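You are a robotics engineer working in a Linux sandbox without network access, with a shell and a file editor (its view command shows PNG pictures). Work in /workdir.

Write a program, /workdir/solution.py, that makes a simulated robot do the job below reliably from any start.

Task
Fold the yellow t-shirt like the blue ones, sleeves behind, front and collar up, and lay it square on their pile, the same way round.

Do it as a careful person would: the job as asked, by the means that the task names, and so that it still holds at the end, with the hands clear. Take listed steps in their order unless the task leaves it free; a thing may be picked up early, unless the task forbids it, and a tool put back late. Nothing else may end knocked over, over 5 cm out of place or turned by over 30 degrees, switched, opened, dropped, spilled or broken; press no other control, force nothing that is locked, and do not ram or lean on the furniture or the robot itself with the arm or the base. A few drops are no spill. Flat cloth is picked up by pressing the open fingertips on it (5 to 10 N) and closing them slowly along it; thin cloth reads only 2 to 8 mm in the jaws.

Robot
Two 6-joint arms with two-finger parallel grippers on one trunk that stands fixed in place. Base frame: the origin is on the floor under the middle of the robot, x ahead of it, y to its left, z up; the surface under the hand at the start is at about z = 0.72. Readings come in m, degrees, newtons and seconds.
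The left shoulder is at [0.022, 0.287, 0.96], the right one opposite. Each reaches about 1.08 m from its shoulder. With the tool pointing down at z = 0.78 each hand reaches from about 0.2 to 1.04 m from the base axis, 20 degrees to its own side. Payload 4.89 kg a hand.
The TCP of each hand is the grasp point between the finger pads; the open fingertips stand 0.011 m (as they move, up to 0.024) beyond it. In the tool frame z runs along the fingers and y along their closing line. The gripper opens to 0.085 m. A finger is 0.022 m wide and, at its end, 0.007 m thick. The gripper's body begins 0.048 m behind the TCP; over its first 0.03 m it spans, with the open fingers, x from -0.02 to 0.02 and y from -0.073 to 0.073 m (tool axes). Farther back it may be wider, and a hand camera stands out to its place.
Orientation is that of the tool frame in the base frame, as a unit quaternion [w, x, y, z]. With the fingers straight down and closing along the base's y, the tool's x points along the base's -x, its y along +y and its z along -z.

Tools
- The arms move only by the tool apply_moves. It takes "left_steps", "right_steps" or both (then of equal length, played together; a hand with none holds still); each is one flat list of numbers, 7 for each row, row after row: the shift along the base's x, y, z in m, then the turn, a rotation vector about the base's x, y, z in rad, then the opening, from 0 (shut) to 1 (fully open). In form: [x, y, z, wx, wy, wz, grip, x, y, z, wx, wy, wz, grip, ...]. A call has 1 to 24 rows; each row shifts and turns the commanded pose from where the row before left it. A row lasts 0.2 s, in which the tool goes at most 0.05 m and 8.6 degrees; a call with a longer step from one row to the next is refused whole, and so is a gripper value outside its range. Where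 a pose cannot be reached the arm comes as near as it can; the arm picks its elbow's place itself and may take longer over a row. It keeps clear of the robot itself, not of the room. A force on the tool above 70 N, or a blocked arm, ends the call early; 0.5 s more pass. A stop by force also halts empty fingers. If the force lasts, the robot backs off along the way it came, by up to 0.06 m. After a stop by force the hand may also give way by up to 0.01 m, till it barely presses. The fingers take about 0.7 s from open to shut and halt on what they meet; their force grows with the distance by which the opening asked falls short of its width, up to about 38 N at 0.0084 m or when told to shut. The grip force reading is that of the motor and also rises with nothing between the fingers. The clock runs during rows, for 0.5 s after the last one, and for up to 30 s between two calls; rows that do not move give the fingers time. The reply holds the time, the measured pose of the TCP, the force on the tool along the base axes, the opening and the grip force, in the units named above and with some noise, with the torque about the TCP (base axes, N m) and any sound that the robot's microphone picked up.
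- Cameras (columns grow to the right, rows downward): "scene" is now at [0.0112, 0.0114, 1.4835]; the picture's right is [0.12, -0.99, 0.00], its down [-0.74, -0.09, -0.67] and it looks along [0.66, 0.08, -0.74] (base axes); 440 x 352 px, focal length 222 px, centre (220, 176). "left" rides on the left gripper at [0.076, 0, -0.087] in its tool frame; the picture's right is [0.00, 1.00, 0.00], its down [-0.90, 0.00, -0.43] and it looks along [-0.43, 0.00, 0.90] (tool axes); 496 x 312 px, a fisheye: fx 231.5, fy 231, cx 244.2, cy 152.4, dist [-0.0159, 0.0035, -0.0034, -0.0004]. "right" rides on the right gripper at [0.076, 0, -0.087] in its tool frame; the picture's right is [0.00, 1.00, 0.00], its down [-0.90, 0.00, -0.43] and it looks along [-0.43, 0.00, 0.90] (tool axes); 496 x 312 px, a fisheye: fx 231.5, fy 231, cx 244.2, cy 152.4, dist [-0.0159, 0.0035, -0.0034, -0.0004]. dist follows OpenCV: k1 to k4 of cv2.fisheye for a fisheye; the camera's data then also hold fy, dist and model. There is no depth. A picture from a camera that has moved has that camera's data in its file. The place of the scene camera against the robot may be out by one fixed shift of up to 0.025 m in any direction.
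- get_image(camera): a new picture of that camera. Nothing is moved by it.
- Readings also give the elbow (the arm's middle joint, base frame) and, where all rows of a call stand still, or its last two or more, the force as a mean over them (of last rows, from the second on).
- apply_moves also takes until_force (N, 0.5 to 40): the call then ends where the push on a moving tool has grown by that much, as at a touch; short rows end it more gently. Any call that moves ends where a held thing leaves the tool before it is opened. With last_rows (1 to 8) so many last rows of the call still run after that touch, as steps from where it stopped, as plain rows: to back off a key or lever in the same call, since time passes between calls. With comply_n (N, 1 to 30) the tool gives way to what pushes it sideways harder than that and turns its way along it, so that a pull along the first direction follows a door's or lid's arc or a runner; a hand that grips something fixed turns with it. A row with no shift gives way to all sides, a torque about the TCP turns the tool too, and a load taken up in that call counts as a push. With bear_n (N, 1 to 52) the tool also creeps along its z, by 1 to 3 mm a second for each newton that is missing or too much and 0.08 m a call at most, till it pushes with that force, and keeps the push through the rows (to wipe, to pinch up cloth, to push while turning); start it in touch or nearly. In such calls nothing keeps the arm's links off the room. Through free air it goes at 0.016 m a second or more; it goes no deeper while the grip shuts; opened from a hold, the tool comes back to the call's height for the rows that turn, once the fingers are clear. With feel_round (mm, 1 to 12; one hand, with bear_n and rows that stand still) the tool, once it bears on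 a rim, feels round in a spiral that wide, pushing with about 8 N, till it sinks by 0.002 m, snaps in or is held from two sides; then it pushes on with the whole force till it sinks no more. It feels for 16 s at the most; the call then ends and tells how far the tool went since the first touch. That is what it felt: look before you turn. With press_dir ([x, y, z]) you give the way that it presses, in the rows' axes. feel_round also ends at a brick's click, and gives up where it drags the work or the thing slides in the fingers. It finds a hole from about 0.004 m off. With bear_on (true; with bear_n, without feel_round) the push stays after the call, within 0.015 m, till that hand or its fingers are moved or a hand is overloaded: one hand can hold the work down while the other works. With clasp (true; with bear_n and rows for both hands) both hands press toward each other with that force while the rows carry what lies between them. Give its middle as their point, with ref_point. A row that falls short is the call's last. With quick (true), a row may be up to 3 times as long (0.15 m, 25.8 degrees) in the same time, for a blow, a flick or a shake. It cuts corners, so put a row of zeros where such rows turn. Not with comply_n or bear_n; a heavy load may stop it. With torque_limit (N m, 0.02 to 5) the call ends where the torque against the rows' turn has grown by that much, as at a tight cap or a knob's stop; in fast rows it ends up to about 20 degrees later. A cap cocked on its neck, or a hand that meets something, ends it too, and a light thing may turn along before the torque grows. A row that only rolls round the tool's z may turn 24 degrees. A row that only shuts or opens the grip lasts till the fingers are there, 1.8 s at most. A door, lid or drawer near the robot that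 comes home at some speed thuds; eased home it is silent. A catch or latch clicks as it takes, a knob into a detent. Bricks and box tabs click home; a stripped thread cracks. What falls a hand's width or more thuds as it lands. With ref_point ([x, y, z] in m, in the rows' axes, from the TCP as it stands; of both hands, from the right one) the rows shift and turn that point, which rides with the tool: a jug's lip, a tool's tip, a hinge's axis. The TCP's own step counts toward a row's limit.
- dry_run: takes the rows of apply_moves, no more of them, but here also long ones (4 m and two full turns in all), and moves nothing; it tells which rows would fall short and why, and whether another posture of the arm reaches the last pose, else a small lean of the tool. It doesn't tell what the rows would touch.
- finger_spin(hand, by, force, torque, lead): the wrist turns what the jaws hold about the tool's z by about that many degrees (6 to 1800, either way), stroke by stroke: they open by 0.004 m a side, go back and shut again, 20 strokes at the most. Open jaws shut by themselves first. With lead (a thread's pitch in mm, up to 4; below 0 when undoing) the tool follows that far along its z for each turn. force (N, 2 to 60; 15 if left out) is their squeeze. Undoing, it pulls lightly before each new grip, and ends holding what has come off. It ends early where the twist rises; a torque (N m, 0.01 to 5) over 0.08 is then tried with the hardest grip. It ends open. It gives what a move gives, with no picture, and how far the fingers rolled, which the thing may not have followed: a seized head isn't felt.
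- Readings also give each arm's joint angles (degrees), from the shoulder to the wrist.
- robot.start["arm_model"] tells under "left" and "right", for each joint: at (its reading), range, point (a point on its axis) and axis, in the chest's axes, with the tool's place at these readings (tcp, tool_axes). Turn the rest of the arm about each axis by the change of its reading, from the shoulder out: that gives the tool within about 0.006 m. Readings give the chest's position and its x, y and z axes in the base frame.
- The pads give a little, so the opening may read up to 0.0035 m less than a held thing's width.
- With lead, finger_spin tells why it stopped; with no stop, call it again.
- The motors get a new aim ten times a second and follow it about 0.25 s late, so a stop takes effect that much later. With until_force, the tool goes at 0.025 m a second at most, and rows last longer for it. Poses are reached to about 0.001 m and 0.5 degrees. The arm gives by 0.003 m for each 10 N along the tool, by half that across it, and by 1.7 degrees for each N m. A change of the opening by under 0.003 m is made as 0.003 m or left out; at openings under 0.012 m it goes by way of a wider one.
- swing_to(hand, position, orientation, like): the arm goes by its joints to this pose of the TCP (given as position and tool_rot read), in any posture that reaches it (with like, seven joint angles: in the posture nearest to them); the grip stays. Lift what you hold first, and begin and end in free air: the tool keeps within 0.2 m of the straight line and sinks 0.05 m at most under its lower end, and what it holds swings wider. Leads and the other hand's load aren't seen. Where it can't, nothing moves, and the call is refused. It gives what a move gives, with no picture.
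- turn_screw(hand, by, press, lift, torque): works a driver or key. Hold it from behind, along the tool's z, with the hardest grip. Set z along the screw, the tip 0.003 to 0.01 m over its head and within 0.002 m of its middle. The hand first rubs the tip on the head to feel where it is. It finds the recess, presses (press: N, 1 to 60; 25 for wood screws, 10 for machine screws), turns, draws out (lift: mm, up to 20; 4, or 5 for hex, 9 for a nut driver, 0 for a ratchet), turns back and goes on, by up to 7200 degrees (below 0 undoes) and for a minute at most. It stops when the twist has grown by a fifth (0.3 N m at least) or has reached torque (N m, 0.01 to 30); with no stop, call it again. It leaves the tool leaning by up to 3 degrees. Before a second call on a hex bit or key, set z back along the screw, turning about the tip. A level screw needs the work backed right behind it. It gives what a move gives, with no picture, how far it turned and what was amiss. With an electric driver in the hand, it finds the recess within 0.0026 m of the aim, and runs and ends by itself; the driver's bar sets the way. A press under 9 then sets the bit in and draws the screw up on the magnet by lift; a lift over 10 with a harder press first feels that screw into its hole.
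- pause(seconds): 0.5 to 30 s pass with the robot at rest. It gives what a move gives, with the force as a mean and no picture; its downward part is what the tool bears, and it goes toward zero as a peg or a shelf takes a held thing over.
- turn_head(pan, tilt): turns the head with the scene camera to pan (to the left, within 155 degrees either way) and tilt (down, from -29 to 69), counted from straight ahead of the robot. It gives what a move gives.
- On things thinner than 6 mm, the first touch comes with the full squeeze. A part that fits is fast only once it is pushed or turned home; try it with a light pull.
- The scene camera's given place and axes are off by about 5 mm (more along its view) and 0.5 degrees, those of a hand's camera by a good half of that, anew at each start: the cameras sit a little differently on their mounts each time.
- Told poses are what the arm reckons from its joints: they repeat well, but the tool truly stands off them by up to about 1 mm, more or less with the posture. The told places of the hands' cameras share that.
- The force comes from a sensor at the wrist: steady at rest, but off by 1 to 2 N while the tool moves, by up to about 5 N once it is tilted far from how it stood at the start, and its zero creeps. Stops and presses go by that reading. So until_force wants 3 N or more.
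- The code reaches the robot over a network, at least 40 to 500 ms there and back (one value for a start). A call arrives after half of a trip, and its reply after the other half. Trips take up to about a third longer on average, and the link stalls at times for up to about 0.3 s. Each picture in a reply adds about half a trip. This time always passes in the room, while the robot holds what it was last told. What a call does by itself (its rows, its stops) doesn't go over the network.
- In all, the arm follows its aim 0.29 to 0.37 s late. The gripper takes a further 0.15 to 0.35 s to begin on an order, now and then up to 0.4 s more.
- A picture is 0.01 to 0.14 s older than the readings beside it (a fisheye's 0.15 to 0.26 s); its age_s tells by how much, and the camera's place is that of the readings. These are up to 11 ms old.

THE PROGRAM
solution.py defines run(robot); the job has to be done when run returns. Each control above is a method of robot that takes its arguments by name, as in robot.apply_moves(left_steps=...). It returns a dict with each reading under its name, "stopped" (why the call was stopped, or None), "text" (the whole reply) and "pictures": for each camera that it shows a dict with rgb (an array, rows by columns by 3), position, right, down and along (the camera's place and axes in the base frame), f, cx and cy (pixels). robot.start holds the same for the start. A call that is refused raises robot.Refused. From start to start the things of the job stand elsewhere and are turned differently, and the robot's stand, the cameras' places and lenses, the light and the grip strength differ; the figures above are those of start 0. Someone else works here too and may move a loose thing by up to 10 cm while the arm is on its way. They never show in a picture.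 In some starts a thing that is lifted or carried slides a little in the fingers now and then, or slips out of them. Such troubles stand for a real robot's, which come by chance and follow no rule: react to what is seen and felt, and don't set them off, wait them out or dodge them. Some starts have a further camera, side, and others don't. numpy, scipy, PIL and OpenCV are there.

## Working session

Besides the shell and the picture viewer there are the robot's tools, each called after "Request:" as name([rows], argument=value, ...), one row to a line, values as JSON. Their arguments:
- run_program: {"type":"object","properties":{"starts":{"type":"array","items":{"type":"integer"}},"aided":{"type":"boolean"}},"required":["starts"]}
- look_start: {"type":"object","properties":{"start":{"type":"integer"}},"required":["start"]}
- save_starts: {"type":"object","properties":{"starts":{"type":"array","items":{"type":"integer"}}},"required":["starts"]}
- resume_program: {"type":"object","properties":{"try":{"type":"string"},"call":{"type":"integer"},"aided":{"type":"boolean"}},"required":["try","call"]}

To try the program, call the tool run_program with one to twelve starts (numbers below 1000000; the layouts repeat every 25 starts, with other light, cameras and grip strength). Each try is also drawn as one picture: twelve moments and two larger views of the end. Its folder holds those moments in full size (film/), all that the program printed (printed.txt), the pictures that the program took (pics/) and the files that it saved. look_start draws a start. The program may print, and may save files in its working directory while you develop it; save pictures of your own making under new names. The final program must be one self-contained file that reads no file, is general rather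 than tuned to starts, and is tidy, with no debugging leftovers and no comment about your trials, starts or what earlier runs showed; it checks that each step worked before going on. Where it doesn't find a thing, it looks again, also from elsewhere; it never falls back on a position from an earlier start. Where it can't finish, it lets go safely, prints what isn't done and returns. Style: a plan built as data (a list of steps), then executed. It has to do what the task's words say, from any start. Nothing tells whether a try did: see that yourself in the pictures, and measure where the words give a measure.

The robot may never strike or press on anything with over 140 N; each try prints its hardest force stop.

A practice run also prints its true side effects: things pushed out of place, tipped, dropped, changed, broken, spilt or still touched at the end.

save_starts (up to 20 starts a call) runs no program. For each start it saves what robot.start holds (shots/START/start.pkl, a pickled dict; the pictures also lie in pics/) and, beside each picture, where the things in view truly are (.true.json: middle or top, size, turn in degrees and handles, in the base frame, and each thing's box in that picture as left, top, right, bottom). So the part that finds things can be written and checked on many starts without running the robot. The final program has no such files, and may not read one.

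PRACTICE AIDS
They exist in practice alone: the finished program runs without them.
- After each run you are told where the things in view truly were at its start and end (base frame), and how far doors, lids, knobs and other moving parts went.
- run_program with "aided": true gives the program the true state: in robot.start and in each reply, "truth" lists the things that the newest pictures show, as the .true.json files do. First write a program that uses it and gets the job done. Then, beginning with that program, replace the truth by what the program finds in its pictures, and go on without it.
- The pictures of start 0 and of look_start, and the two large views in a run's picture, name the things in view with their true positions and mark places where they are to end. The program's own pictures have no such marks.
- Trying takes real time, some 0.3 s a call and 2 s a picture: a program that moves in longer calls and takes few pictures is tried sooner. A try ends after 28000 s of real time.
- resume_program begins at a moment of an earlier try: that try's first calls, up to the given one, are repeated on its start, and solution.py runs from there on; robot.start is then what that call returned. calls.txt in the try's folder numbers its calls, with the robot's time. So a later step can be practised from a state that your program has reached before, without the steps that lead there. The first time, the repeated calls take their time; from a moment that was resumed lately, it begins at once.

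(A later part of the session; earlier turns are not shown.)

```bash
cd /workdir; cat src/f_job.py src/z_run.py
```

```text
# ---------------------------------------------------------------- the job

FOLDED_WIDTH = 0.935


class Job(Cell):
    """The steps of the job. Each one looks at what it has done, and raises a Setback if that will not do."""

    def __init__(self, robot):
        super().__init__(robot)
        self.shirt = self.packet = self.hand = self.lead_side = None
        self.aim = Aim()

    # ---- finding things

    def scan(self, find, views=()):
        """Find something in the given views, or else by turning the head about."""
        views, found = list(views), None
        for pan in (None, 0, -45, 45, -90, 90):
            if pan is not None:
                self.arms.reading = self.robot.turn_head(pan=pan, tilt=45)
                views += self.shoot("scene")
            found = find(views) if views else None
            if found is not None:
                break
        return found, views

    def survey(self):
        """Find the shirt, the table and the pile."""
        first = [] if self.sheet else [View(self.robot.start["pictures"][camera], camera, self.robot.start)
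                                       for camera in ("scene", *HANDS)]
        heap, views = self.scan(find_yellow, first)
        if heap is None:
            raise Setback("the yellow shirt is nowhere to be seen")
        close = self.look(heap, HANDS, 0.52)
        if self.table is None:
            self.table, views = self.scan(lambda views: find_table(views, heap), views + close)
        if self.table is None:
            raise Setback("the table's edges are not to be seen")
        self.sheet = Sheet(close, heap, self.table, 0.015)
        if self.pile is None:
            self.find_pile(views)

    def find_pile(self, views=()):
        spot, _ = self.scan(lambda views: find_blue(views, self.table), views)
        for height in (0.38, 0.48) if spot is not None else ():
            hand = self.best_hand(spot)
            views = [view for aside in (-0.11, 0.0) for view in self.look(spot, [hand], height, aside)]
            if len(views) == 2 and (pile := measure_pile(views[1], spot, pile_height(views, spot), self.table)):
                self.pile = pile
                return
        raise Setback("the pile of blue shirts is not to be seen")

    def recover(self):
        """Let go, look at the shirt and the pile anew, and take a shirt that lies on the pile off it."""
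        self.release_all()
        if self.pile:
            try:
                self.see(self.sheet.centre)
            except Setback:
                self.survey()
            if self.pile.distance(self.sheet.centre) < -0.03 and self.sheet.area < 0.06:
                self.draw_off_pile()
            if self.pile.distance(self.sheet.outline).min() > 0.01:
                self.check_pile()

    # ---- spreading the shirt out

    def spread_out(self):
        """Hang the shirt from one end and lay it down, till it lies flat and face down where it can be folded."""
        holds = [None, None]
        for _ in range(10):
            tracer = Tracer(self.sheet)
            yoke = tracer.find(YOKE, NECK)
            free = shoulders_free(self.sheet, yoke)
            self.shirt = flat_shirt(self.sheet, yoke)
            if self.shirt and not face_up(yoke) and self.folding_effort(self.shirt) < (8.0 if holds[-1] else 3.0):
                return
            tail = self.shirt or tracer.find(TAIL, HEM, yoke.ahead if free else None)
            ends = {"shoulders": free and shoulder_grips(yoke),
                    "hem": (self.shirt or tail.score > (0.5 if self.sheet.area > 0.085 else 0.6)) and hem_grips(self.sheet, tail)}
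            ends = {end: grips for end, grips in ends.items() if grips and can_take(grips) and holds[-2:] != [end, end]}
            end = min(ends, key=lambda end: sum(radius(hand, grip.edge) for hand, grip in ends[end].items()), default=None)
            holds.append(end)
            if end:
                self.lay_by_end(ends[end], end == "shoulders", shake=not free)
            else:
                self.lay_by_far_tips(holds[2:].count(None) - 1)
        raise Setback("the shirt would not lie flat")

    def folding_effort(self, shirt):
        """How awkward it is to fold shirts that lie flat at these places."""
        cost = 0.0
        for side in (1, -1):
            for x, y in ((0.05, 0.0), *SLEEVE[1:3], (HALF_WIDTH, 0.3), (HALF_WIDTH, LENGTH)):
                room = self.room(shirt.place(side * x, y))
                cost += 30 * over(0.01, room) + 0.5 * over(0.06, room)
            cost += np.min([way(shirt, side, hand) for way in (side_effort, lone_effort) for hand in HANDS], 0)
        options = []
        for side in (1, -1):
            hem, collar, fold = ({hand: shirt.place(side * SIDE[hand] * 0.068, y) for hand in HANDS} for y in (LENGTH, 0.02, 0.21))
            options.append(pair_effort(hem) + 0.5 * pair_effort(collar) + pair_effort(fold, 0.1) + 0.5 * sum(
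                pinch_effort(hand, spots[hand], shirt.ahead) for hand in HANDS for spots in (hem, fold)))
        return cost + np.minimum(*options)

    def lay_by_end(self, grips, collar_first, shake):
        """Hang the shirt from both corners of one end, and lay it down with that end away from the robot."""
        spots = {hand: grip.spot for hand, grip in grips.items()}
        line = spots["left"] - spots["right"]
        half = norm(line) / 2 + 0.002 + 0.011 * abs(unit(line) @ grips["left"].inward)
        drop = 0.03 + SHOULDER[1] * collar_first

        def wish(ends, ways):
            return self.folding_effort(Frame(ends + drop * ways, ways) if collar_first else
                                       Frame(ends - (LENGTH - drop) * ways, -ways))

        lay = self.plan_lay({hand: SIDE[hand] * half for hand in HANDS}, LENGTH - drop, HALF_WIDTH, wish, self.sheet.centre)
        self.pinch({hand: replace(grip, turn=self.turn_for(lay, spots)) for hand, grip in grips.items()})
        self.hoist(lay)
        if shake:
            self.shake()
        self.lay_down(lay)
        self.let_go(HANDS, dict.fromkeys(HANDS, WIPE * lay.way))
        self.see(lay.end - 0.42 * lay.hang * lay.way)

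    def far_tip(self, origin, hands):
        """The hand and the grip for the tip of the outline that is farthest from a point and within reach."""
        outline = self.sheet.outline
        worth = np.array([norm(outline - origin) - 0.02 * effort(hand, outline) - 0.005 * radius(hand, outline)
                          - 2 * over(0.0, self.room(outline)) for hand in hands])
        i, j = np.unravel_index(worth.argmax(), worth.shape)
        return hands[i], Grip(outline[j], self.sheet.inward(outline[j]), 0.035, top=0.02 if self.sheet.area > 0.036 else 0.04)

    def trail(self, origin, hang, wish):
        """Hang the shirt from its tip farthest from a point, and lay it out long."""
        hand, grip = self.far_tip(origin, HANDS)
        lay = self.plan_lay({hand: 0.0}, hang, 0.13, lambda ends, ways: wish(hand, ends, ends - hang * ways), self.sheet.centre)
        self.pinch({hand: grip})
        self.hoist(lay)
        self.lay_down(lay)
        self.check_hold([hand])
        return hand, lay

    def lay_by_far_tips(self, repeats):
        """What hangs lowest is a corner: find two corners that way, and spread the shirt between them.

        Each repeat begins at another side of the shirt."""
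        origin = self.sheet.centre + 0.2 * (repeats > 0) * heading(bearing(self.table.inward) + 2.4 * (repeats - 1))
        if self.sheet.area < 0.07:
            hand, lay = self.trail(origin, 0.42, lambda hand, ends, lows: 2 * np.minimum(
                *(effort(either, lows + 0.05 * outward(either, lows)) for either in HANDS)))
            self.let_go([hand])
            origin = lay.end
            self.see(lay.end - 0.18 * lay.way, level=0.01)
        hand, lay = self.trail(origin, 0.47, lambda hand, ends, lows: 2 * pair_effort(
            {hand: ends, OTHER[hand]: lows + 0.06 * outward(OTHER[hand], lows)}))
        self.see(lay.end - 0.34 * lay.way, [OTHER[hand]], 0.42, 0.01)
        other, grip = self.far_tip(lay.end, [OTHER[hand]])
        self.pinch({other: grip})
        half = norm(grip.spot - lay.end) / 2 - 0.005
        lay = self.plan_lay({hand: SIDE[hand] * half for hand in HANDS}, 0.31, 0.2, lambda ends, ways: sum(
            effort(hand, ends - 0.26 * ways + 0.08 * outward(hand, ends - 0.26 * ways)) for hand in HANDS), self.sheet.centre)
        self.hoist(lay)
        if all(map(self.arms.holds, HANDS)):
            lay = self.pull_taut(lay)
        self.lay_down(lay)
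        self.let_go(HANDS)
        self.see(lay.end - 0.12 * lay.way)

    # ---- folding

    def see_in_place(self, flat_sides=()):
        """Look at the shirt and follow a small shift of it, by its collar and by the sides that still lie flat."""
        shirt = self.shirt
        before = {side: side_reach(self.sheet, shirt, side, WAIST) for side in flat_sides}
        self.see(shirt.place(0, LENGTH / 2), level=0.006)
        neck = Tracer(self.sheet).find(NECKLINE, NECK, shirt.ahead, slack=0.15).place(*NECK)
        shifts = [side * (side_reach(self.sheet, shirt, side, WAIST) - reach) for side, reach in before.items()]
        waist = shirt.place(np.mean(shifts or middle_at(self.sheet, shirt, [WAIST])), WAIST)
        if max(norm(neck - shirt.place(*NECK)), norm(waist - shirt.place(0, WAIST))) > 0.045:
            raise Setback("the shirt has shifted")
        self.shirt = shirt_frame(neck, waist)

    def fold_side(self, side, first):
        """Fold a sleeve and its side of the body onto the back, by the cuff and the hem's corner: at once, or in turn."""
        shirt, half = self.shirt, FOLDED_WIDTH * self.pile.width / 2
        corner = next((y for y in np.arange(SIDE_END[1], 0.34, -0.01)
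                       if side_reach(self.sheet, shirt, side, y + 0.01) > side_reach(self.sheet, shirt, side, WAIST) - 0.012), 0.34)

        def grips(holds):
            return {hand: Grip(shirt.place(side * side_reach(self.sheet, shirt, side, y), y), -side * left_of(shirt.ahead),
                               0.026 if y < WAIST else 0.02) for hand, y in holds.items()}

        def fold(holds, spring=0.0):
            creases = {hand: half - 0.006 - spring + (not first) * (half - side_reach(self.sheet, shirt, -side, y)) / 2
                       for hand, y in holds.items()}
            self.pinch(grips(holds))
            throws = {}
            for hand in holds:
                x, y = shirt.local(self.arms.position(hand)[:2])
                target = shirt.place(side * (2 * creases[hand] + 0.006) - x, y)
                throws[hand] = Throw(target, 0.012 if first else 0.019) if y < WAIST else Throw(target, 0.012, 0.015)
            self.fold_over(throws, 0.22)

        cuff_hand, lone_hand = (min(HANDS, key=lambda hand: way(shirt, side, hand)) for way in (side_effort, lone_effort))
        both = {cuff_hand: CUFF[1], OTHER[cuff_hand]: corner}
        if side_effort(shirt, side, cuff_hand) < lone_effort(shirt, side, lone_hand) and self.can_pinch(grips(both)):
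            fold(both)
        else:
            fold({lone_hand: corner - 0.02}, 0.002)
            self.see(shirt.place(0, LENGTH / 2), level=0.006)
            fold({lone_hand: CUFF[1]}, 0.008)
        self.see_in_place([-side] if first else [])
        edge = np.array([side_reach(self.sheet, self.shirt, side, y) for y in np.arange(0.06, 0.41, 0.02)])
        if np.abs(edge - half).max() > 0.035:
            raise Setback("the side did not fold straight")

    def fold_hem(self):
        """Bring the hem up to just behind the shoulders."""
        shirt = self.shirt
        low, high = (middle_at(self.sheet, shirt, ys) for ys in ((0.36, 0.38, 0.4), (0.06, 0.1, 0.14, 0.18)))
        self.pinch(end_grips(self.sheet, shirt, (low - 0.066, low + 0.066), 0.3, bite=0.035, top=0.025))
        held = {hand: shirt.local(self.arms.position(hand)[:2]) for hand in HANDS}
        self.fold_over({hand: Throw(shirt.place(x + high - low, 2 * self.pile.length + 0.012 - y), 0.025)
                        for hand, (x, y) in held.items()}, 0.34)
        self.see_packet(shirt.place(high, 0.11), shirt.ahead, HANDS)
        if abs(self.packet.length - self.pile.length) > 0.045:
            raise Setback("the hem did not come up to the collar")

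    def see_packet(self, target, ahead, hands, base=0.0):
        self.see(target, hands, 0.38 + base, 0.008 + base)
        box = fit_box(self.sheet.grid, self.sheet.mask, ahead)
        _, y = box.local(self.sheet.outline)
        self.packet = replace(box, origin=box.place(0, (y.min() + y.max()) / 2), length=np.ptp(y))

    def turn_over(self):
        """Hang the folded shirt from the corners of its fold and lay it front up."""
        packet, hand = self.packet, self.best_hand(self.pile.origin)
        half = max(packet.width / 2 - 0.022, 0.066)
        grips = end_grips(self.sheet, packet, (-half, half), 0.0, bite=0.035, rake=0.1, top=0.035)

        def wish(ends, ways):
            middle = ends - 0.08 * ways
            return (0.5 * np.abs(wrap(bearing(ways) - bearing(packet.ahead))) + 10 * over(radius(hand, middle), 0.84)
                    + 10 * over(0.18, self.pile.distance(middle)))

        lay = self.plan_lay({hand: (half + 0.002) * np.sign(packet.local(grip.edge)[0]) for hand, grip in grips.items()},
                            0.2, 0.11, wish, packet.origin)
        turn = self.turn_for(lay, {hand: grip.spot for hand, grip in grips.items()})
        self.pinch({hand: replace(grip, turn=turn) for hand, grip in grips.items()}, lay.splay)
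        self.hoist(lay)
        self.lay_down(lay, 0.025)
        self.check_hold(HANDS)
        self.let_go(HANDS, dict.fromkeys(HANDS, WIPE * lay.way))
        self.see_packet(lay.end - 0.08 * lay.way, -lay.way, [hand])

    def check_neat(self):
        if found := faults(self.sheet, self.packet, self.pile):
            raise Setback("the shirt is not folded neatly: " + ", ".join(found))

    # ---- onto the pile

    def check_pile(self):
        """Look at the pile again, since it may have been moved."""
        views = self.look(self.pile.origin, [self.best_hand(self.pile.origin)], 0.38)
        if views and (pile := measure_pile(views[0], self.pile.origin, self.pile.height, self.table)):
            self.pile = pile
        else:
            self.find_pile()

    def line_up(self):
        """Slide the folded shirt to where a straight pull on a corner of its fold takes it onto the pile."""
        self.check_neat()
        self.check_pile()
        self.hand = hand = self.best_hand(self.pile.origin)
        options = []
        for side in (1, -1):
            start, cost = plan_approach(self, self.packet, hand, side, self.aim)
            options.append((cost + plan_slide(self, hand, self.packet, start)[2], side, start))
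        _, self.lead_side, start = min(options, key=lambda option: option[0])
        for _ in range(3):
            self.slide(hand, *plan_slide(self, hand, self.packet, start)[:2])
            self.see_packet(start.origin, start.ahead, [hand])
            if norm(self.packet.origin - start.origin) < 0.025 and self.packet.ahead @ start.ahead > 0.97:
                return
        raise Setback("the folded shirt would not slide into line")

    def tow(self, hand, side, goal, heights):
        """Pull the folded shirt to a frame by a corner of its fold, at heights that go by the way done and left."""
        packet = self.packet
        diagonal, turn = unit(packet.fold_corner(side) - packet.origin), wrap(bearing(goal.ahead) - bearing(packet.ahead))
        edge = packet.origin + self.sheet.extent(packet.origin, diagonal, 0.012) * diagonal
        self.pinch({hand: Grip(edge, -diagonal, CORNER_BITE, rake=0.12, top=0.03, turn=turn)})
        held, first = self.arms.pose[hand], self.aim.course(packet, side)
        stations, path, courses = plan_tow(hand, held.position[:2], first, goal.place(*packet.local(held.position[:2])), first + turn)
        rise, levels = np.minimum(stations / 0.1, 1), heights(stations, stations[-1] - stations)
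        self.arms.move(*({hand: dict(position=at(path[i], levels[i]), yaw=held.yaw + courses[i] - first,
                                     tilt=held.tilt + rise[i] * (-0.2 * heading(courses[i]) - held.tilt))}
                         for i in range(1, len(path))))
        self.check_hold([hand])
        self.let_go([hand], {hand: WIPE * heading(courses[-1])})

    def draw_onto_pile(self):
        """Lift the leading corner over the pile, so that the rest follows smoothly, and set it on the pile's corner."""
        pile, side, aim = self.pile, self.lead_side, self.aim
        self.tow(self.hand, side, Frame(pile.place(side * aim.aside, aim.along), pile.ahead),
                 lambda done, left: 0.02 + np.minimum(done / 0.1, 1) * (pile.height + np.minimum(0.09, 1.7 * left - 0.004)))

    def draw_off_pile(self):
        hand, pile = self.best_hand(self.pile.origin), self.pile
        self.see_packet(pile.origin, pile.ahead, [hand], pile.height)
        side, goal = plan_retreat(self, self.packet, hand)
        self.tow(hand, side, goal, lambda done, left: 0.02 + np.minimum(left / 0.15, 1) * (pile.height + 0.015))
        self.see_packet(goal.origin, goal.ahead, [hand])

    def check_stack(self):
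        """Compare the shirt's edges and corners with the pile's; a miss corrects the aim for the next try."""
        pile, side = self.pile, self.lead_side
        self.see_packet(pile.origin, pile.ahead, [self.hand], pile.height)
        self.check_neat()
        half, signs = np.array([pile.width, pile.length]) / 2, np.array([(-1, -1), (-1, 1), (1, 1), (1, -1)])
        outline = np.transpose(pile.local(self.sheet.outline))
        corners = np.transpose(pile.local(self.packet.place(*(signs * [self.packet.width, self.packet.length] / 2).T)))
        if np.abs([outline.max(0) - half, outline.min(0) + half, *(corners - signs * half)]).max() > 0.022:
            self.aim = self.aim.corrected(self.packet, pile, side)
            raise Setback("the shirt does not lie square on the pile")


@dataclass
class Step:
    """`again_from` names the step to go back to after a setback."""
    name: str
    action: Callable
    arguments: tuple = ()
    again_from: str = "spread the shirt out"


PLAN = [
    Step("find the shirt and the pile", Job.survey, again_from="find the shirt and the pile"),
    Step("spread the shirt out", Job.spread_out),
    Step("fold the first sleeve behind", Job.fold_side, (1, True)),
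    Step("fold the second sleeve behind", Job.fold_side, (-1, False)),
    Step("fold the hem up", Job.fold_hem),
    Step("turn the shirt front up", Job.turn_over),
    Step("line it up beside the pile", Job.line_up),
    Step("draw it onto the pile", Job.draw_onto_pile),
    Step("see that it lies square", Job.check_stack, again_from="line it up beside the pile"),
]


MOST_SETBACKS = 8


def run(robot):
    job, names = Job(robot), [step.name for step in PLAN]
    index, setbacks, recovered = 0, 0, True
    while index < len(PLAN) and setbacks <= MOST_SETBACKS:
        step = PLAN[index]
        try:
            if not recovered:
                job.recover()
                recovered = True
            step.action(job, *step.arguments)
            index += 1
        except Setback as setback:
            print(f"Could not {step.name}: {setback}.")
            index, setbacks, recovered = names.index(step.again_from), setbacks + 1, False
    if index < len(PLAN):
        with suppress(Setback):
            job.release_all()
        print("Not done: " + "; ".join(names[index:]) + ".")
    else:
        print("The yellow shirt lies folded on the pile.")
```

```bash
cd /workdir; cat src/d_skills.py
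```

```text
# ---------------------------------------------------------------- handling cloth

WIPE = 0.035


@dataclass
class Grip:
    """A pinch at an edge: one finger stands `bite` inside it, the other comes in from `outside` of it.

    The fingers lean inward by `rake`; the cloth is up to `top` high; the hand is going to turn by `turn`."""
    edge: np.ndarray
    inward: np.ndarray
    bite: float = 0.03
    rake: float = 0.07
    top: float = 0.015
    outside: float = 0.012
    turn: float = 0.0
    force: float = 4.5

    @property
    def spot(self):
        return self.edge + self.bite * self.inward


def pinch_effort(hand, edge, inward):
    """Far out the fingers must lean, which is bad where they then point out of the cloth."""
    return effort(hand, edge) + 5 * over(lean_needed(hand, edge), 0) * over(-dot(outward(hand, edge), inward), 0)


def pair_up(grips):
    """Give one of two grips to each hand."""
    options = [dict(zip(HANDS, order)) for order in (grips, grips[::-1])]
    return min(options, key=lambda option: pair_effort({hand: grip.edge for hand, grip in option.items()}))


def touching(xy, height, yaw, tilt, opening):
    """The pose whose lowest fingertip edge is at this height, with the fingertips round `xy`."""
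    along, aside = abs(tilt @ left_of(heading(yaw))), abs(tilt @ heading(yaw))
    lift = opening / 2 * np.sin(along) + 0.011 * np.sin(aside)
    return Pose(at(xy, height + lift) + tips_short(opening) * finger_axis(tilt), yaw, tilt, opening)


class Pinch:
    """The poses by which a hand takes a grip, closing as nearly across the edge as its reach allows."""

    def __init__(self, hand, grip, splay):
        turn, extra, aside = (values.ravel() for values in np.meshgrid(
            np.radians(np.arange(-90, 91, 10)), np.arange(0, 0.45, 0.05), np.linspace(-0.72, 0.72, 49)))
        closing = heading(bearing(grip.inward) + turn)
        tilts = (grip.rake * np.cos(turn) + extra)[:, None] * closing + aside[:, None] * left_of(closing)
        short = sum(strain(hand, at(xy, 0.01), tilts) for xy in (grip.edge, grip.spot))
        crowding = over(norm(splay), tilts @ unit(splay))
        best = (turn ** 2 + 3 * extra ** 2 + aside ** 2 + 1000 * short + 30 * crowding).argmin()
        if short[best] > 0.005:
            raise Setback(f"the cloth is out of the {hand} hand's reach")
        squareness = np.cos(turn[best])
        self.tilt, self.width = tilts[best], max(grip.bite + grip.outside * squareness, 0.024)
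        self.yaw = easy_yaw(hand, grip.edge, closing[best], grip.turn)
        depth = (grip.bite - grip.outside) / 2 * squareness ** 2 + 0.55 * grip.bite * (1 - squareness ** 2)
        self.start = grip.edge + depth * grip.inward
        self.travel = self.width / 2 * squareness * closing[best]

    def pose(self, height, share_open=1.0):
        return touching(self.start + (1 - share_open) * self.travel, height, self.yaw, self.tilt, share_open * self.width)


@dataclass
class Throw:
    """Where a held edge is folded to, how high it lies there and how far it is wiped flat."""
    target: np.ndarray
    height: float
    wipe: float = WIPE


@dataclass
class Lay:
    """Cloth that hangs `hang` long is let down while the hands go `run` along `way`, their middle ending at `end`.

    `offsets` puts each holding hand to the left of that way."""
    end: np.ndarray
    way: np.ndarray
    run: float
    hang: float
    offsets: dict
    splay: float = 0.0
    cost: float = 0.0

    def spots(self, before_end=0.0):
        return {hand: self.end - before_end * self.way + offset * left_of(self.way) for hand, offset in self.offsets.items()}


class Cell:
    """The robot at its table: looking, pinching, folding over, laying down and sliding."""

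    def __init__(self, robot):
        self.robot, self.arms = robot, Arms(robot)
        self.table = self.pile = self.sheet = None
        self.pending = []

    # ---- moving about and looking

    def travel(self, goals, after=()):
        """Go through the air; hands that have just let go draw back first."""
        before, self.pending = self.pending, []
        self.arms.travel(goals, before, after)

    def shoot(self, *cameras):
        return [View(self.robot.get_image(camera=camera)["pictures"][camera], camera, self.arms.reading)
                for camera in cameras]

    @staticmethod
    def viewpoint(hand, target, height, aside):
        """A pose with the target in the free part of the hand's picture, `aside` to the hand's own side of it."""
        way = outward(hand, target)
        for lean in np.radians([-8, -3, -14, 2, -20, 7, 12, 17, 22, 27, 32, 38, 45]):
            pose = Pose(np.zeros(3), float(bearing(way)), lean * way, FULL_OPEN)
            eye = target - height * np.tan(lean + 0.26) * way + SIDE[hand] * aside * left_of(way)
            pose.position = at(eye, height) - pose.rotation().apply([0.076, 0, -0.087 - SHUT_TIPS])
            if radius(hand, pose.position) > 0.33 and strain(hand, pose.position, pose.tilt) == 0:
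                return pose
        return None

    def look(self, target, hands, height, aside=0.0):
        """Views of a place on the table from these hands; an empty hand that does not look gives way."""
        idle = {hand: resting_pose(hand, target) for hand in HANDS if self.is_free(hand)}
        for aside in np.arange(aside + 0.1 * (len(hands) - 1), 0.45, 0.03):
            looking = {hand: pose for hand in hands if (pose := self.viewpoint(hand, target, height, aside))}
            if gap_along({hand: [pose] for hand, pose in {**self.arms.pose, **idle, **looking}.items()}) > 0.04:
                break
        self.travel({**idle, **looking}, after=[{hand: {} for hand in idle}] * 2)
        return self.shoot(*looking)

    def is_free(self, hand):
        return self.arms.pose[hand].opening > 0 or any(hand in point for point in self.pending)

    def see(self, target, hands=HANDS, height=0.48, level=0.004):
        """Map the shirt, which is expected at the target, looking again at what is hidden of it."""
        views = self.look(target, hands, height)
        self.sheet = Sheet(views, target, self.table, level)
        for _ in range(2):
            if len(self.sheet.hidden) < 8 or not all(map(self.is_free, HANDS)):
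                break
            spot = self.sheet.hidden[norm(self.sheet.hidden - self.sheet.centre).argmax()]
            views += self.look(spot, [self.best_hand(spot)], height)
            self.sheet = Sheet(views, self.sheet.centre, self.table, level)
        return self.sheet

    def room(self, xy):
        """The distance to the table's edge or the pile."""
        return np.minimum(self.table.margin(xy), self.pile.distance(xy) - 0.025)

    @staticmethod
    def best_hand(*spots):
        return min(HANDS, key=lambda hand: sum(effort(hand, xy) + 0.5 * abs(radius(hand, xy) - 0.62) for xy in spots))

    # ---- pinching and letting go

    def unhindered(self, grip):
        """The grip, moved inward till its fingers can catch neither on the table's edge nor on the pile's."""
        edges = grip.edge + np.arange(0, 0.08, 0.002)[:, None] * grip.inward
        outer, inner = edges - grip.outside * grip.inward, edges + grip.bite * grip.inward
        beside = np.minimum(self.pile.distance(outer), self.pile.distance(inner)) - 0.03
        margins = np.minimum(self.table.margin(outer), np.maximum(beside, -self.pile.distance(inner)))
        return replace(grip, edge=edges[np.minimum(margins, 0.006).argmax()])

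    def plan_pinches(self, grips, least_splay):
        """The pinches for these grips, and the poses of a hand that is holding on, with the arms clear of each other."""
        holding = {hand: self.arms.pose[hand] for hand in HANDS if hand not in grips and not self.is_free(hand)}
        spots = {hand: grips[hand].edge if hand in grips else self.arms.pose[hand].position[:2] for hand in HANDS}
        for splays in (pair for pair in SPLAY_PAIRS if min(pair.values()) >= least_splay):
            pinches = {hand: Pinch(hand, grip, splays[hand] * splay_way(hand, spots)) for hand, grip in grips.items()}
            others = {hand: splayed(hand, pose, splays[hand], spots) for hand, pose in holding.items()}
            track = {**{hand: [pose] * 2 for hand, pose in others.items()},
                     **{hand: [pinch.pose(0.03), pinch.pose(0.0, 0.0)] for hand, pinch in pinches.items()}}
            if len(track) == 1 or gap_along(track).min() > ARM_GAP - 0.004:
                return pinches, others
        raise Setback("the arms are in each other's way")

    def can_pinch(self, grips):
        with suppress(Setback):
            return bool(self.plan_pinches(grips, 0.0))
        return False

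    def pinch(self, grips, least_splay=0.0):
        """Press the open fingertips on the cloth and close them along it; a hand that misses tries once more."""
        for _ in range(2):
            grips = {hand: self.unhindered(grip) for hand, grip in grips.items()}
            self.squeeze(grips, *self.plan_pinches(grips, least_splay))
            grips = {hand: replace(grip, bite=grip.bite + 0.018, outside=0.015, force=6.0)
                     for hand, grip in grips.items() if not self.arms.holds(hand)}
            if not grips:
                return
            self.let_go(grips)
        raise Setback("the fingers caught no cloth")

    def squeeze(self, grips, pinches, others):
        arms = self.arms
        if any(norm(pose.tilt - arms.pose[hand].tilt) > 0.05 for hand, pose in others.items()):
            arms.move({hand: vars(pose) for hand, pose in others.items()})
        tops = {hand: grip.top + self.pile.height * (self.pile.distance(grip.spot) < 0.03) for hand, grip in grips.items()}
        goals = {OTHER[hand]: resting_pose(OTHER[hand], grip.edge) for hand, grip in grips.items()
                 if self.is_free(OTHER[hand])}
        goals.update({hand: pinch.pose(tops[hand] + 0.06) for hand, pinch in pinches.items()})
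        self.travel(goals, after=[{}, {**{hand: vars(pinch.pose(tops[hand])) for hand, pinch in pinches.items()}, "step": 0.032}])
        levels = {}
        for hand, pinch in pinches.items():
            arms.move({hand: vars(pinch.pose(-0.005))}, step=0.02, until_force=grips[hand].force)
            levels[hand] = arms.position(hand)[2] - pinch.pose(0.0).position[2] - 0.00045 * grips[hand].force
        arms.move(*({hand: vars(pinch.pose(levels[hand], share)) for hand, pinch in pinches.items()}
                    for share in (0.8, 0.6, 0.4, 0.3, 0.0)))
        if any(arms.reading[hand + "_opening"] > 0.016 for hand in pinches):
            arms.reading = self.robot.pause(seconds=0.5)

    def let_go(self, hands, wipes=None):
        """Open these hands and draw them up, first wiping the held edge flat by `wipes`; done with the next travel."""
        def drawn(share, lift):
            return {hand: dict(position=self.arms.pose[hand].position + [*(share * wipes[hand] if wipes else (0, 0)), lift])
                    for hand in hands}
        self.pending = [{hand: dict(opening=0.03) for hand in hands}] * 2 + [
            {**drawn(1.0, 0.004), "step": 0.036}, {**drawn(1.3, 0.075), "step": 0.04}]

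    def check_hold(self, hands):
        if not all(map(self.arms.holds, hands)):
            raise Setback("the cloth slipped out of the fingers")

    def release_all(self):
        """Lower whatever is held to the table, let go of it and lift the hands."""
        arms = self.arms
        if not self.pending:
            high = {hand: dict(position=at(arms.pose[hand].position[:2], 0.08)) for hand in HANDS
                    if arms.holds(hand) and arms.pose[hand].position[2] > TABLE_Z + 0.09}
            if high:
                arms.move(high)
            self.let_go([hand for hand in HANDS if arms.pose[hand].opening == 0 or arms.pose[hand].position[2] < TABLE_Z + 0.15])
        before, self.pending = self.pending, []
        if any(hand in before[0] for hand in HANDS):
            arms.move(*before)

    # ---- folding over

    def fold_over(self, throws, arch):
        """Carry the held edge over on arcs, set it down from above and leave it there."""
        begin = dict(self.arms.pose)
        runs = {hand: throw.target - begin[hand].position[:2] for hand, throw in throws.items()}

        def on_arc(hand, share):
            pose, way, throw = begin[hand], unit(runs[hand]), throws[hand]
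            xy = pose.position[:2] + (0.25 * (1 - np.cos(np.pi * share)) + 0.5 * share) * runs[hand]
            height = arch * norm(runs[hand]) * np.sin(np.pi * share) + (throw.height + 0.02) * share + 0.005
            return replace(pose, position=at(xy, height), tilt=pose.tilt - share * (pose.tilt @ way + 0.38) * way)

        count = max(5, int(max(map(norm, runs.values())) / 0.03))
        track = {hand: [on_arc(hand, (i + 1) / count) for i in range(count)] for hand in throws}
        track = kept_apart(track) if len(throws) == 2 else track
        self.arms.move(*({hand: vars(track[hand][i]) for hand in throws} for i in range(count)),
                       {**{hand: dict(position=at(throw.target, throw.height)) for hand, throw in throws.items()}, "step": 0.013})
        self.check_hold(throws)
        self.let_go(throws, {hand: throw.wipe * unit(runs[hand]) for hand, throw in throws.items()})

    # ---- laying down what hangs from the hands

    def plan_lay(self, offsets, hang, breadth, wish, near):
        """The best lay for cloth that spreads `breadth` to each side; `wish` adds its own cost for ends and ways."""
        spots = Grid(np.array([0.6, 0.0]), 0.9, 0.025).xy
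        usable = self.table.margin(spots) > 0.03
        for hand, offset in offsets.items():
            usable &= radius(hand, spots) < 1.04 + abs(offset)
        ways = heading(np.radians(np.arange(0, 360, 6)))
        ends, ways = np.repeat(spots[usable], len(ways), 0), np.tile(ways, (usable.sum(), 1))

        def hands_cost(lay, back, height):
            spots = lay.spots(back)
            return pair_effort(spots, height) if len(spots) == 2 else sum(effort(*item, height) for item in spots.items())

        cost = hands_cost(Lay(ends, ways, hang, hang, offsets), 0.0, 0.0)
        half = max(map(abs, offsets.values())) + 0.02
        for along in np.linspace(0, 1, 4):
            width = half + min(1.0, 1.5 * along) * (breadth - half)
            room = np.min([self.room(ends - along * hang * ways + side * width * left_of(ways))
                           for side in np.linspace(-1, 1, 5)], 0)
            cost += 18 * over(0.02, room) + 0.75 * over(0.07, room)
        keep = cost < cost.min() + 2.5
        ends, ways = ends[keep], ways[keep]
        cost = cost[keep] + wish(ends, ways) + 0.3 * norm(ends - hang / 2 * ways - near)
        runs = hang * np.array([1.12, 1.0, 0.88])
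        costs = np.array([cost + 8 * (runs[0] - run) + 0.3 * hands_cost(Lay(ends, ways, run, hang, offsets), run, hang + 0.04)
                          for run in runs])
        for index in np.argsort(costs, None)[:300]:
            i, j = np.unravel_index(index, costs.shape)
            lay = Lay(ends[j], ways[j], runs[i], hang, offsets, cost=costs[i, j])
            if len(offsets) == 2:
                lay.splay = max(splay_needed(lay.spots(back), height)
                                for back, height in ((-0.05, 0.05), (0.0, 0.02), (lay.run, hang + 0.04)))
            if lay.splay < 1:
                return lay
        raise Setback("there is no room to lay the shirt down")

    def turn_for(self, lay, spots):
        """How far hands that hold at these spots turn on their way to a lay."""
        if len(spots) == 2:
            before, after = (wrap(bearing(pair["left"] - pair["right"]) - np.pi / 2) for pair in (spots, lay.spots()))
            return after - before
        hand, = spots
        liked = mid_yaw(hand, lay.spots(lay.run / 2)[hand])
        return liked + wrap(bearing(lay.way) + np.pi / 2 - liked, np.pi) - self.arms.pose[hand].yaw

    def hoist(self, lay):
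        """Lift the held cloth clear of the table and carry it to where the lay begins."""
        begin = {hand: self.arms.pose[hand] for hand in lay.offsets}
        spots, goals = {hand: pose.position[:2] for hand, pose in begin.items()}, lay.spots(lay.run)
        middle, goal = (np.mean(list(points.values()), 0) for points in (spots, goals))
        turn, top = self.turn_for(lay, spots), lay.hang + 0.04
        splay = max(lay.splay, min(splay_needed(spots, 0.03), 0.36)) if len(spots) == 2 else 0.0

        def holding(centre, height, share):
            point = {}
            for hand, pose in begin.items():
                arm = spots[hand] - middle
                out = heading(bearing(arm) + share * turn)
                span = (1 - share) * norm(arm) + share * abs(lay.offsets[hand])
                point[hand] = dict(position=at(centre + span * out, height), yaw=pose.yaw + share * turn,
                                   tilt=-(splay + share * (lay.splay - splay)) * out)
            return point

        rise = middle + 0.7 * (self.sheet.centre - middle)
        while norm(rise - goal) > 0.02 and any(effort(hand, rise + spots[hand] - middle, top) > 0.7 for hand in spots):
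            rise = rise + 0.1 * (goal - rise)
        aside = {hand: vars(max((resting_pose(hand, xy) for xy in (rise, goal, lay.end)), key=lambda pose: SIDE[hand] * pose.yaw))
                 for hand in HANDS if hand not in begin}
        self.arms.move({**holding(rise, 0.85 * top, 0.0), **aside},
                       *(holding(rise + share * (goal - rise), top, share) for share in (0.25, 0.5, 0.75, 1.0)))

    def pull_taut(self, lay):
        """Draw the hands apart till the cloth between them pulls."""
        arms = self.arms
        away = {hand: np.sign(offset) * np.append(left_of(lay.way), 0) for hand, offset in lay.offsets.items()}
        arms.move({hand: dict(position=arms.position(hand) + 0.05 * away[hand]) for hand in HANDS}, step=0.005, until_force=3.5)
        half = norm(arms.position("left") - arms.position("right")) / 2 - 0.005
        return replace(lay, offsets={hand: np.sign(offset) * half for hand, offset in lay.offsets.items()})

    def shake(self):
        tops = {hand: self.arms.pose[hand].position for hand in HANDS}
        self.arms.move(*({hand: dict(position=top + [0, 0, lift]) for hand, top in tops.items()}
                         for lift in (0.1, 0, 0.1, 0, 0)), step=0.13)

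    def lay_down(self, lay, low=0.012):
        """Let the cloth down from its lower end on, with the fingers trailing."""
        def holding(back, height, trail):
            return {hand: dict(position=at(xy, height),
                               tilt=-trail * lay.way - lay.splay * np.sign(lay.offsets[hand]) * left_of(lay.way))
                    for hand, xy in lay.spots(back).items()}
        self.arms.move(holding(lay.run, min(lay.run, lay.hang), 0.0),
                       holding(over(lay.run, lay.hang) + 0.03, low + 0.025, 0.3),
                       {**holding(0.0, low, 0.35), "step": 0.025}, step=0.02 + 0.055 * lay.hang)

    # ---- sliding a folded shirt

    def slide(self, hand, spot, stops):
        """Press lightly on the shirt at a spot and take that spot through the stops, each a (place, turn)."""
        arms, width, (end, turn) = self.arms, 0.075, stops[-1]
        yaw = easy_yaw(hand, end, left_of(outward(hand, end)), -turn) - turn

        def resting(xy, height, turn):
            facing = heading(yaw + turn)
            cosine = facing @ outward(hand, xy)
            lean = over(lean_needed(hand, xy, 0.01) * 1.1, 0) * np.sign(cosine) / max(abs(cosine), 0.8)
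            return touching(xy, height, yaw + turn, lean * facing, width)

        self.travel({hand: resting(spot, 0.09, 0.0), OTHER[hand]: resting_pose(OTHER[hand], spot)},
                    after=[{}, {hand: vars(resting(spot, 0.026, 0.0)), "step": 0.033}])
        if not arms.move({hand: vars(resting(spot, -0.003, 0.0))}, step=0.02, until_force=3.0):
            raise Setback("the fingers did not find the folded shirt")
        level = arms.position(hand)[2] - resting(spot, 0.0, 0.0).position[2]
        waypoints = []
        for (a, first), (b, last) in zip([(spot, 0.0), *stops], stops):
            count = int(max(norm(b - a) / 0.028, abs(last - first) / 0.12)) + 1
            waypoints += [{hand: vars(resting(a + share * (b - a), level, first + share * (last - first)))}
                          for share in np.arange(1, count + 1) / count]
        arms.move(*waypoints)
        self.pending = [{hand: dict(position=arms.pose[hand].position + [0, 0, 0.075])}]
```

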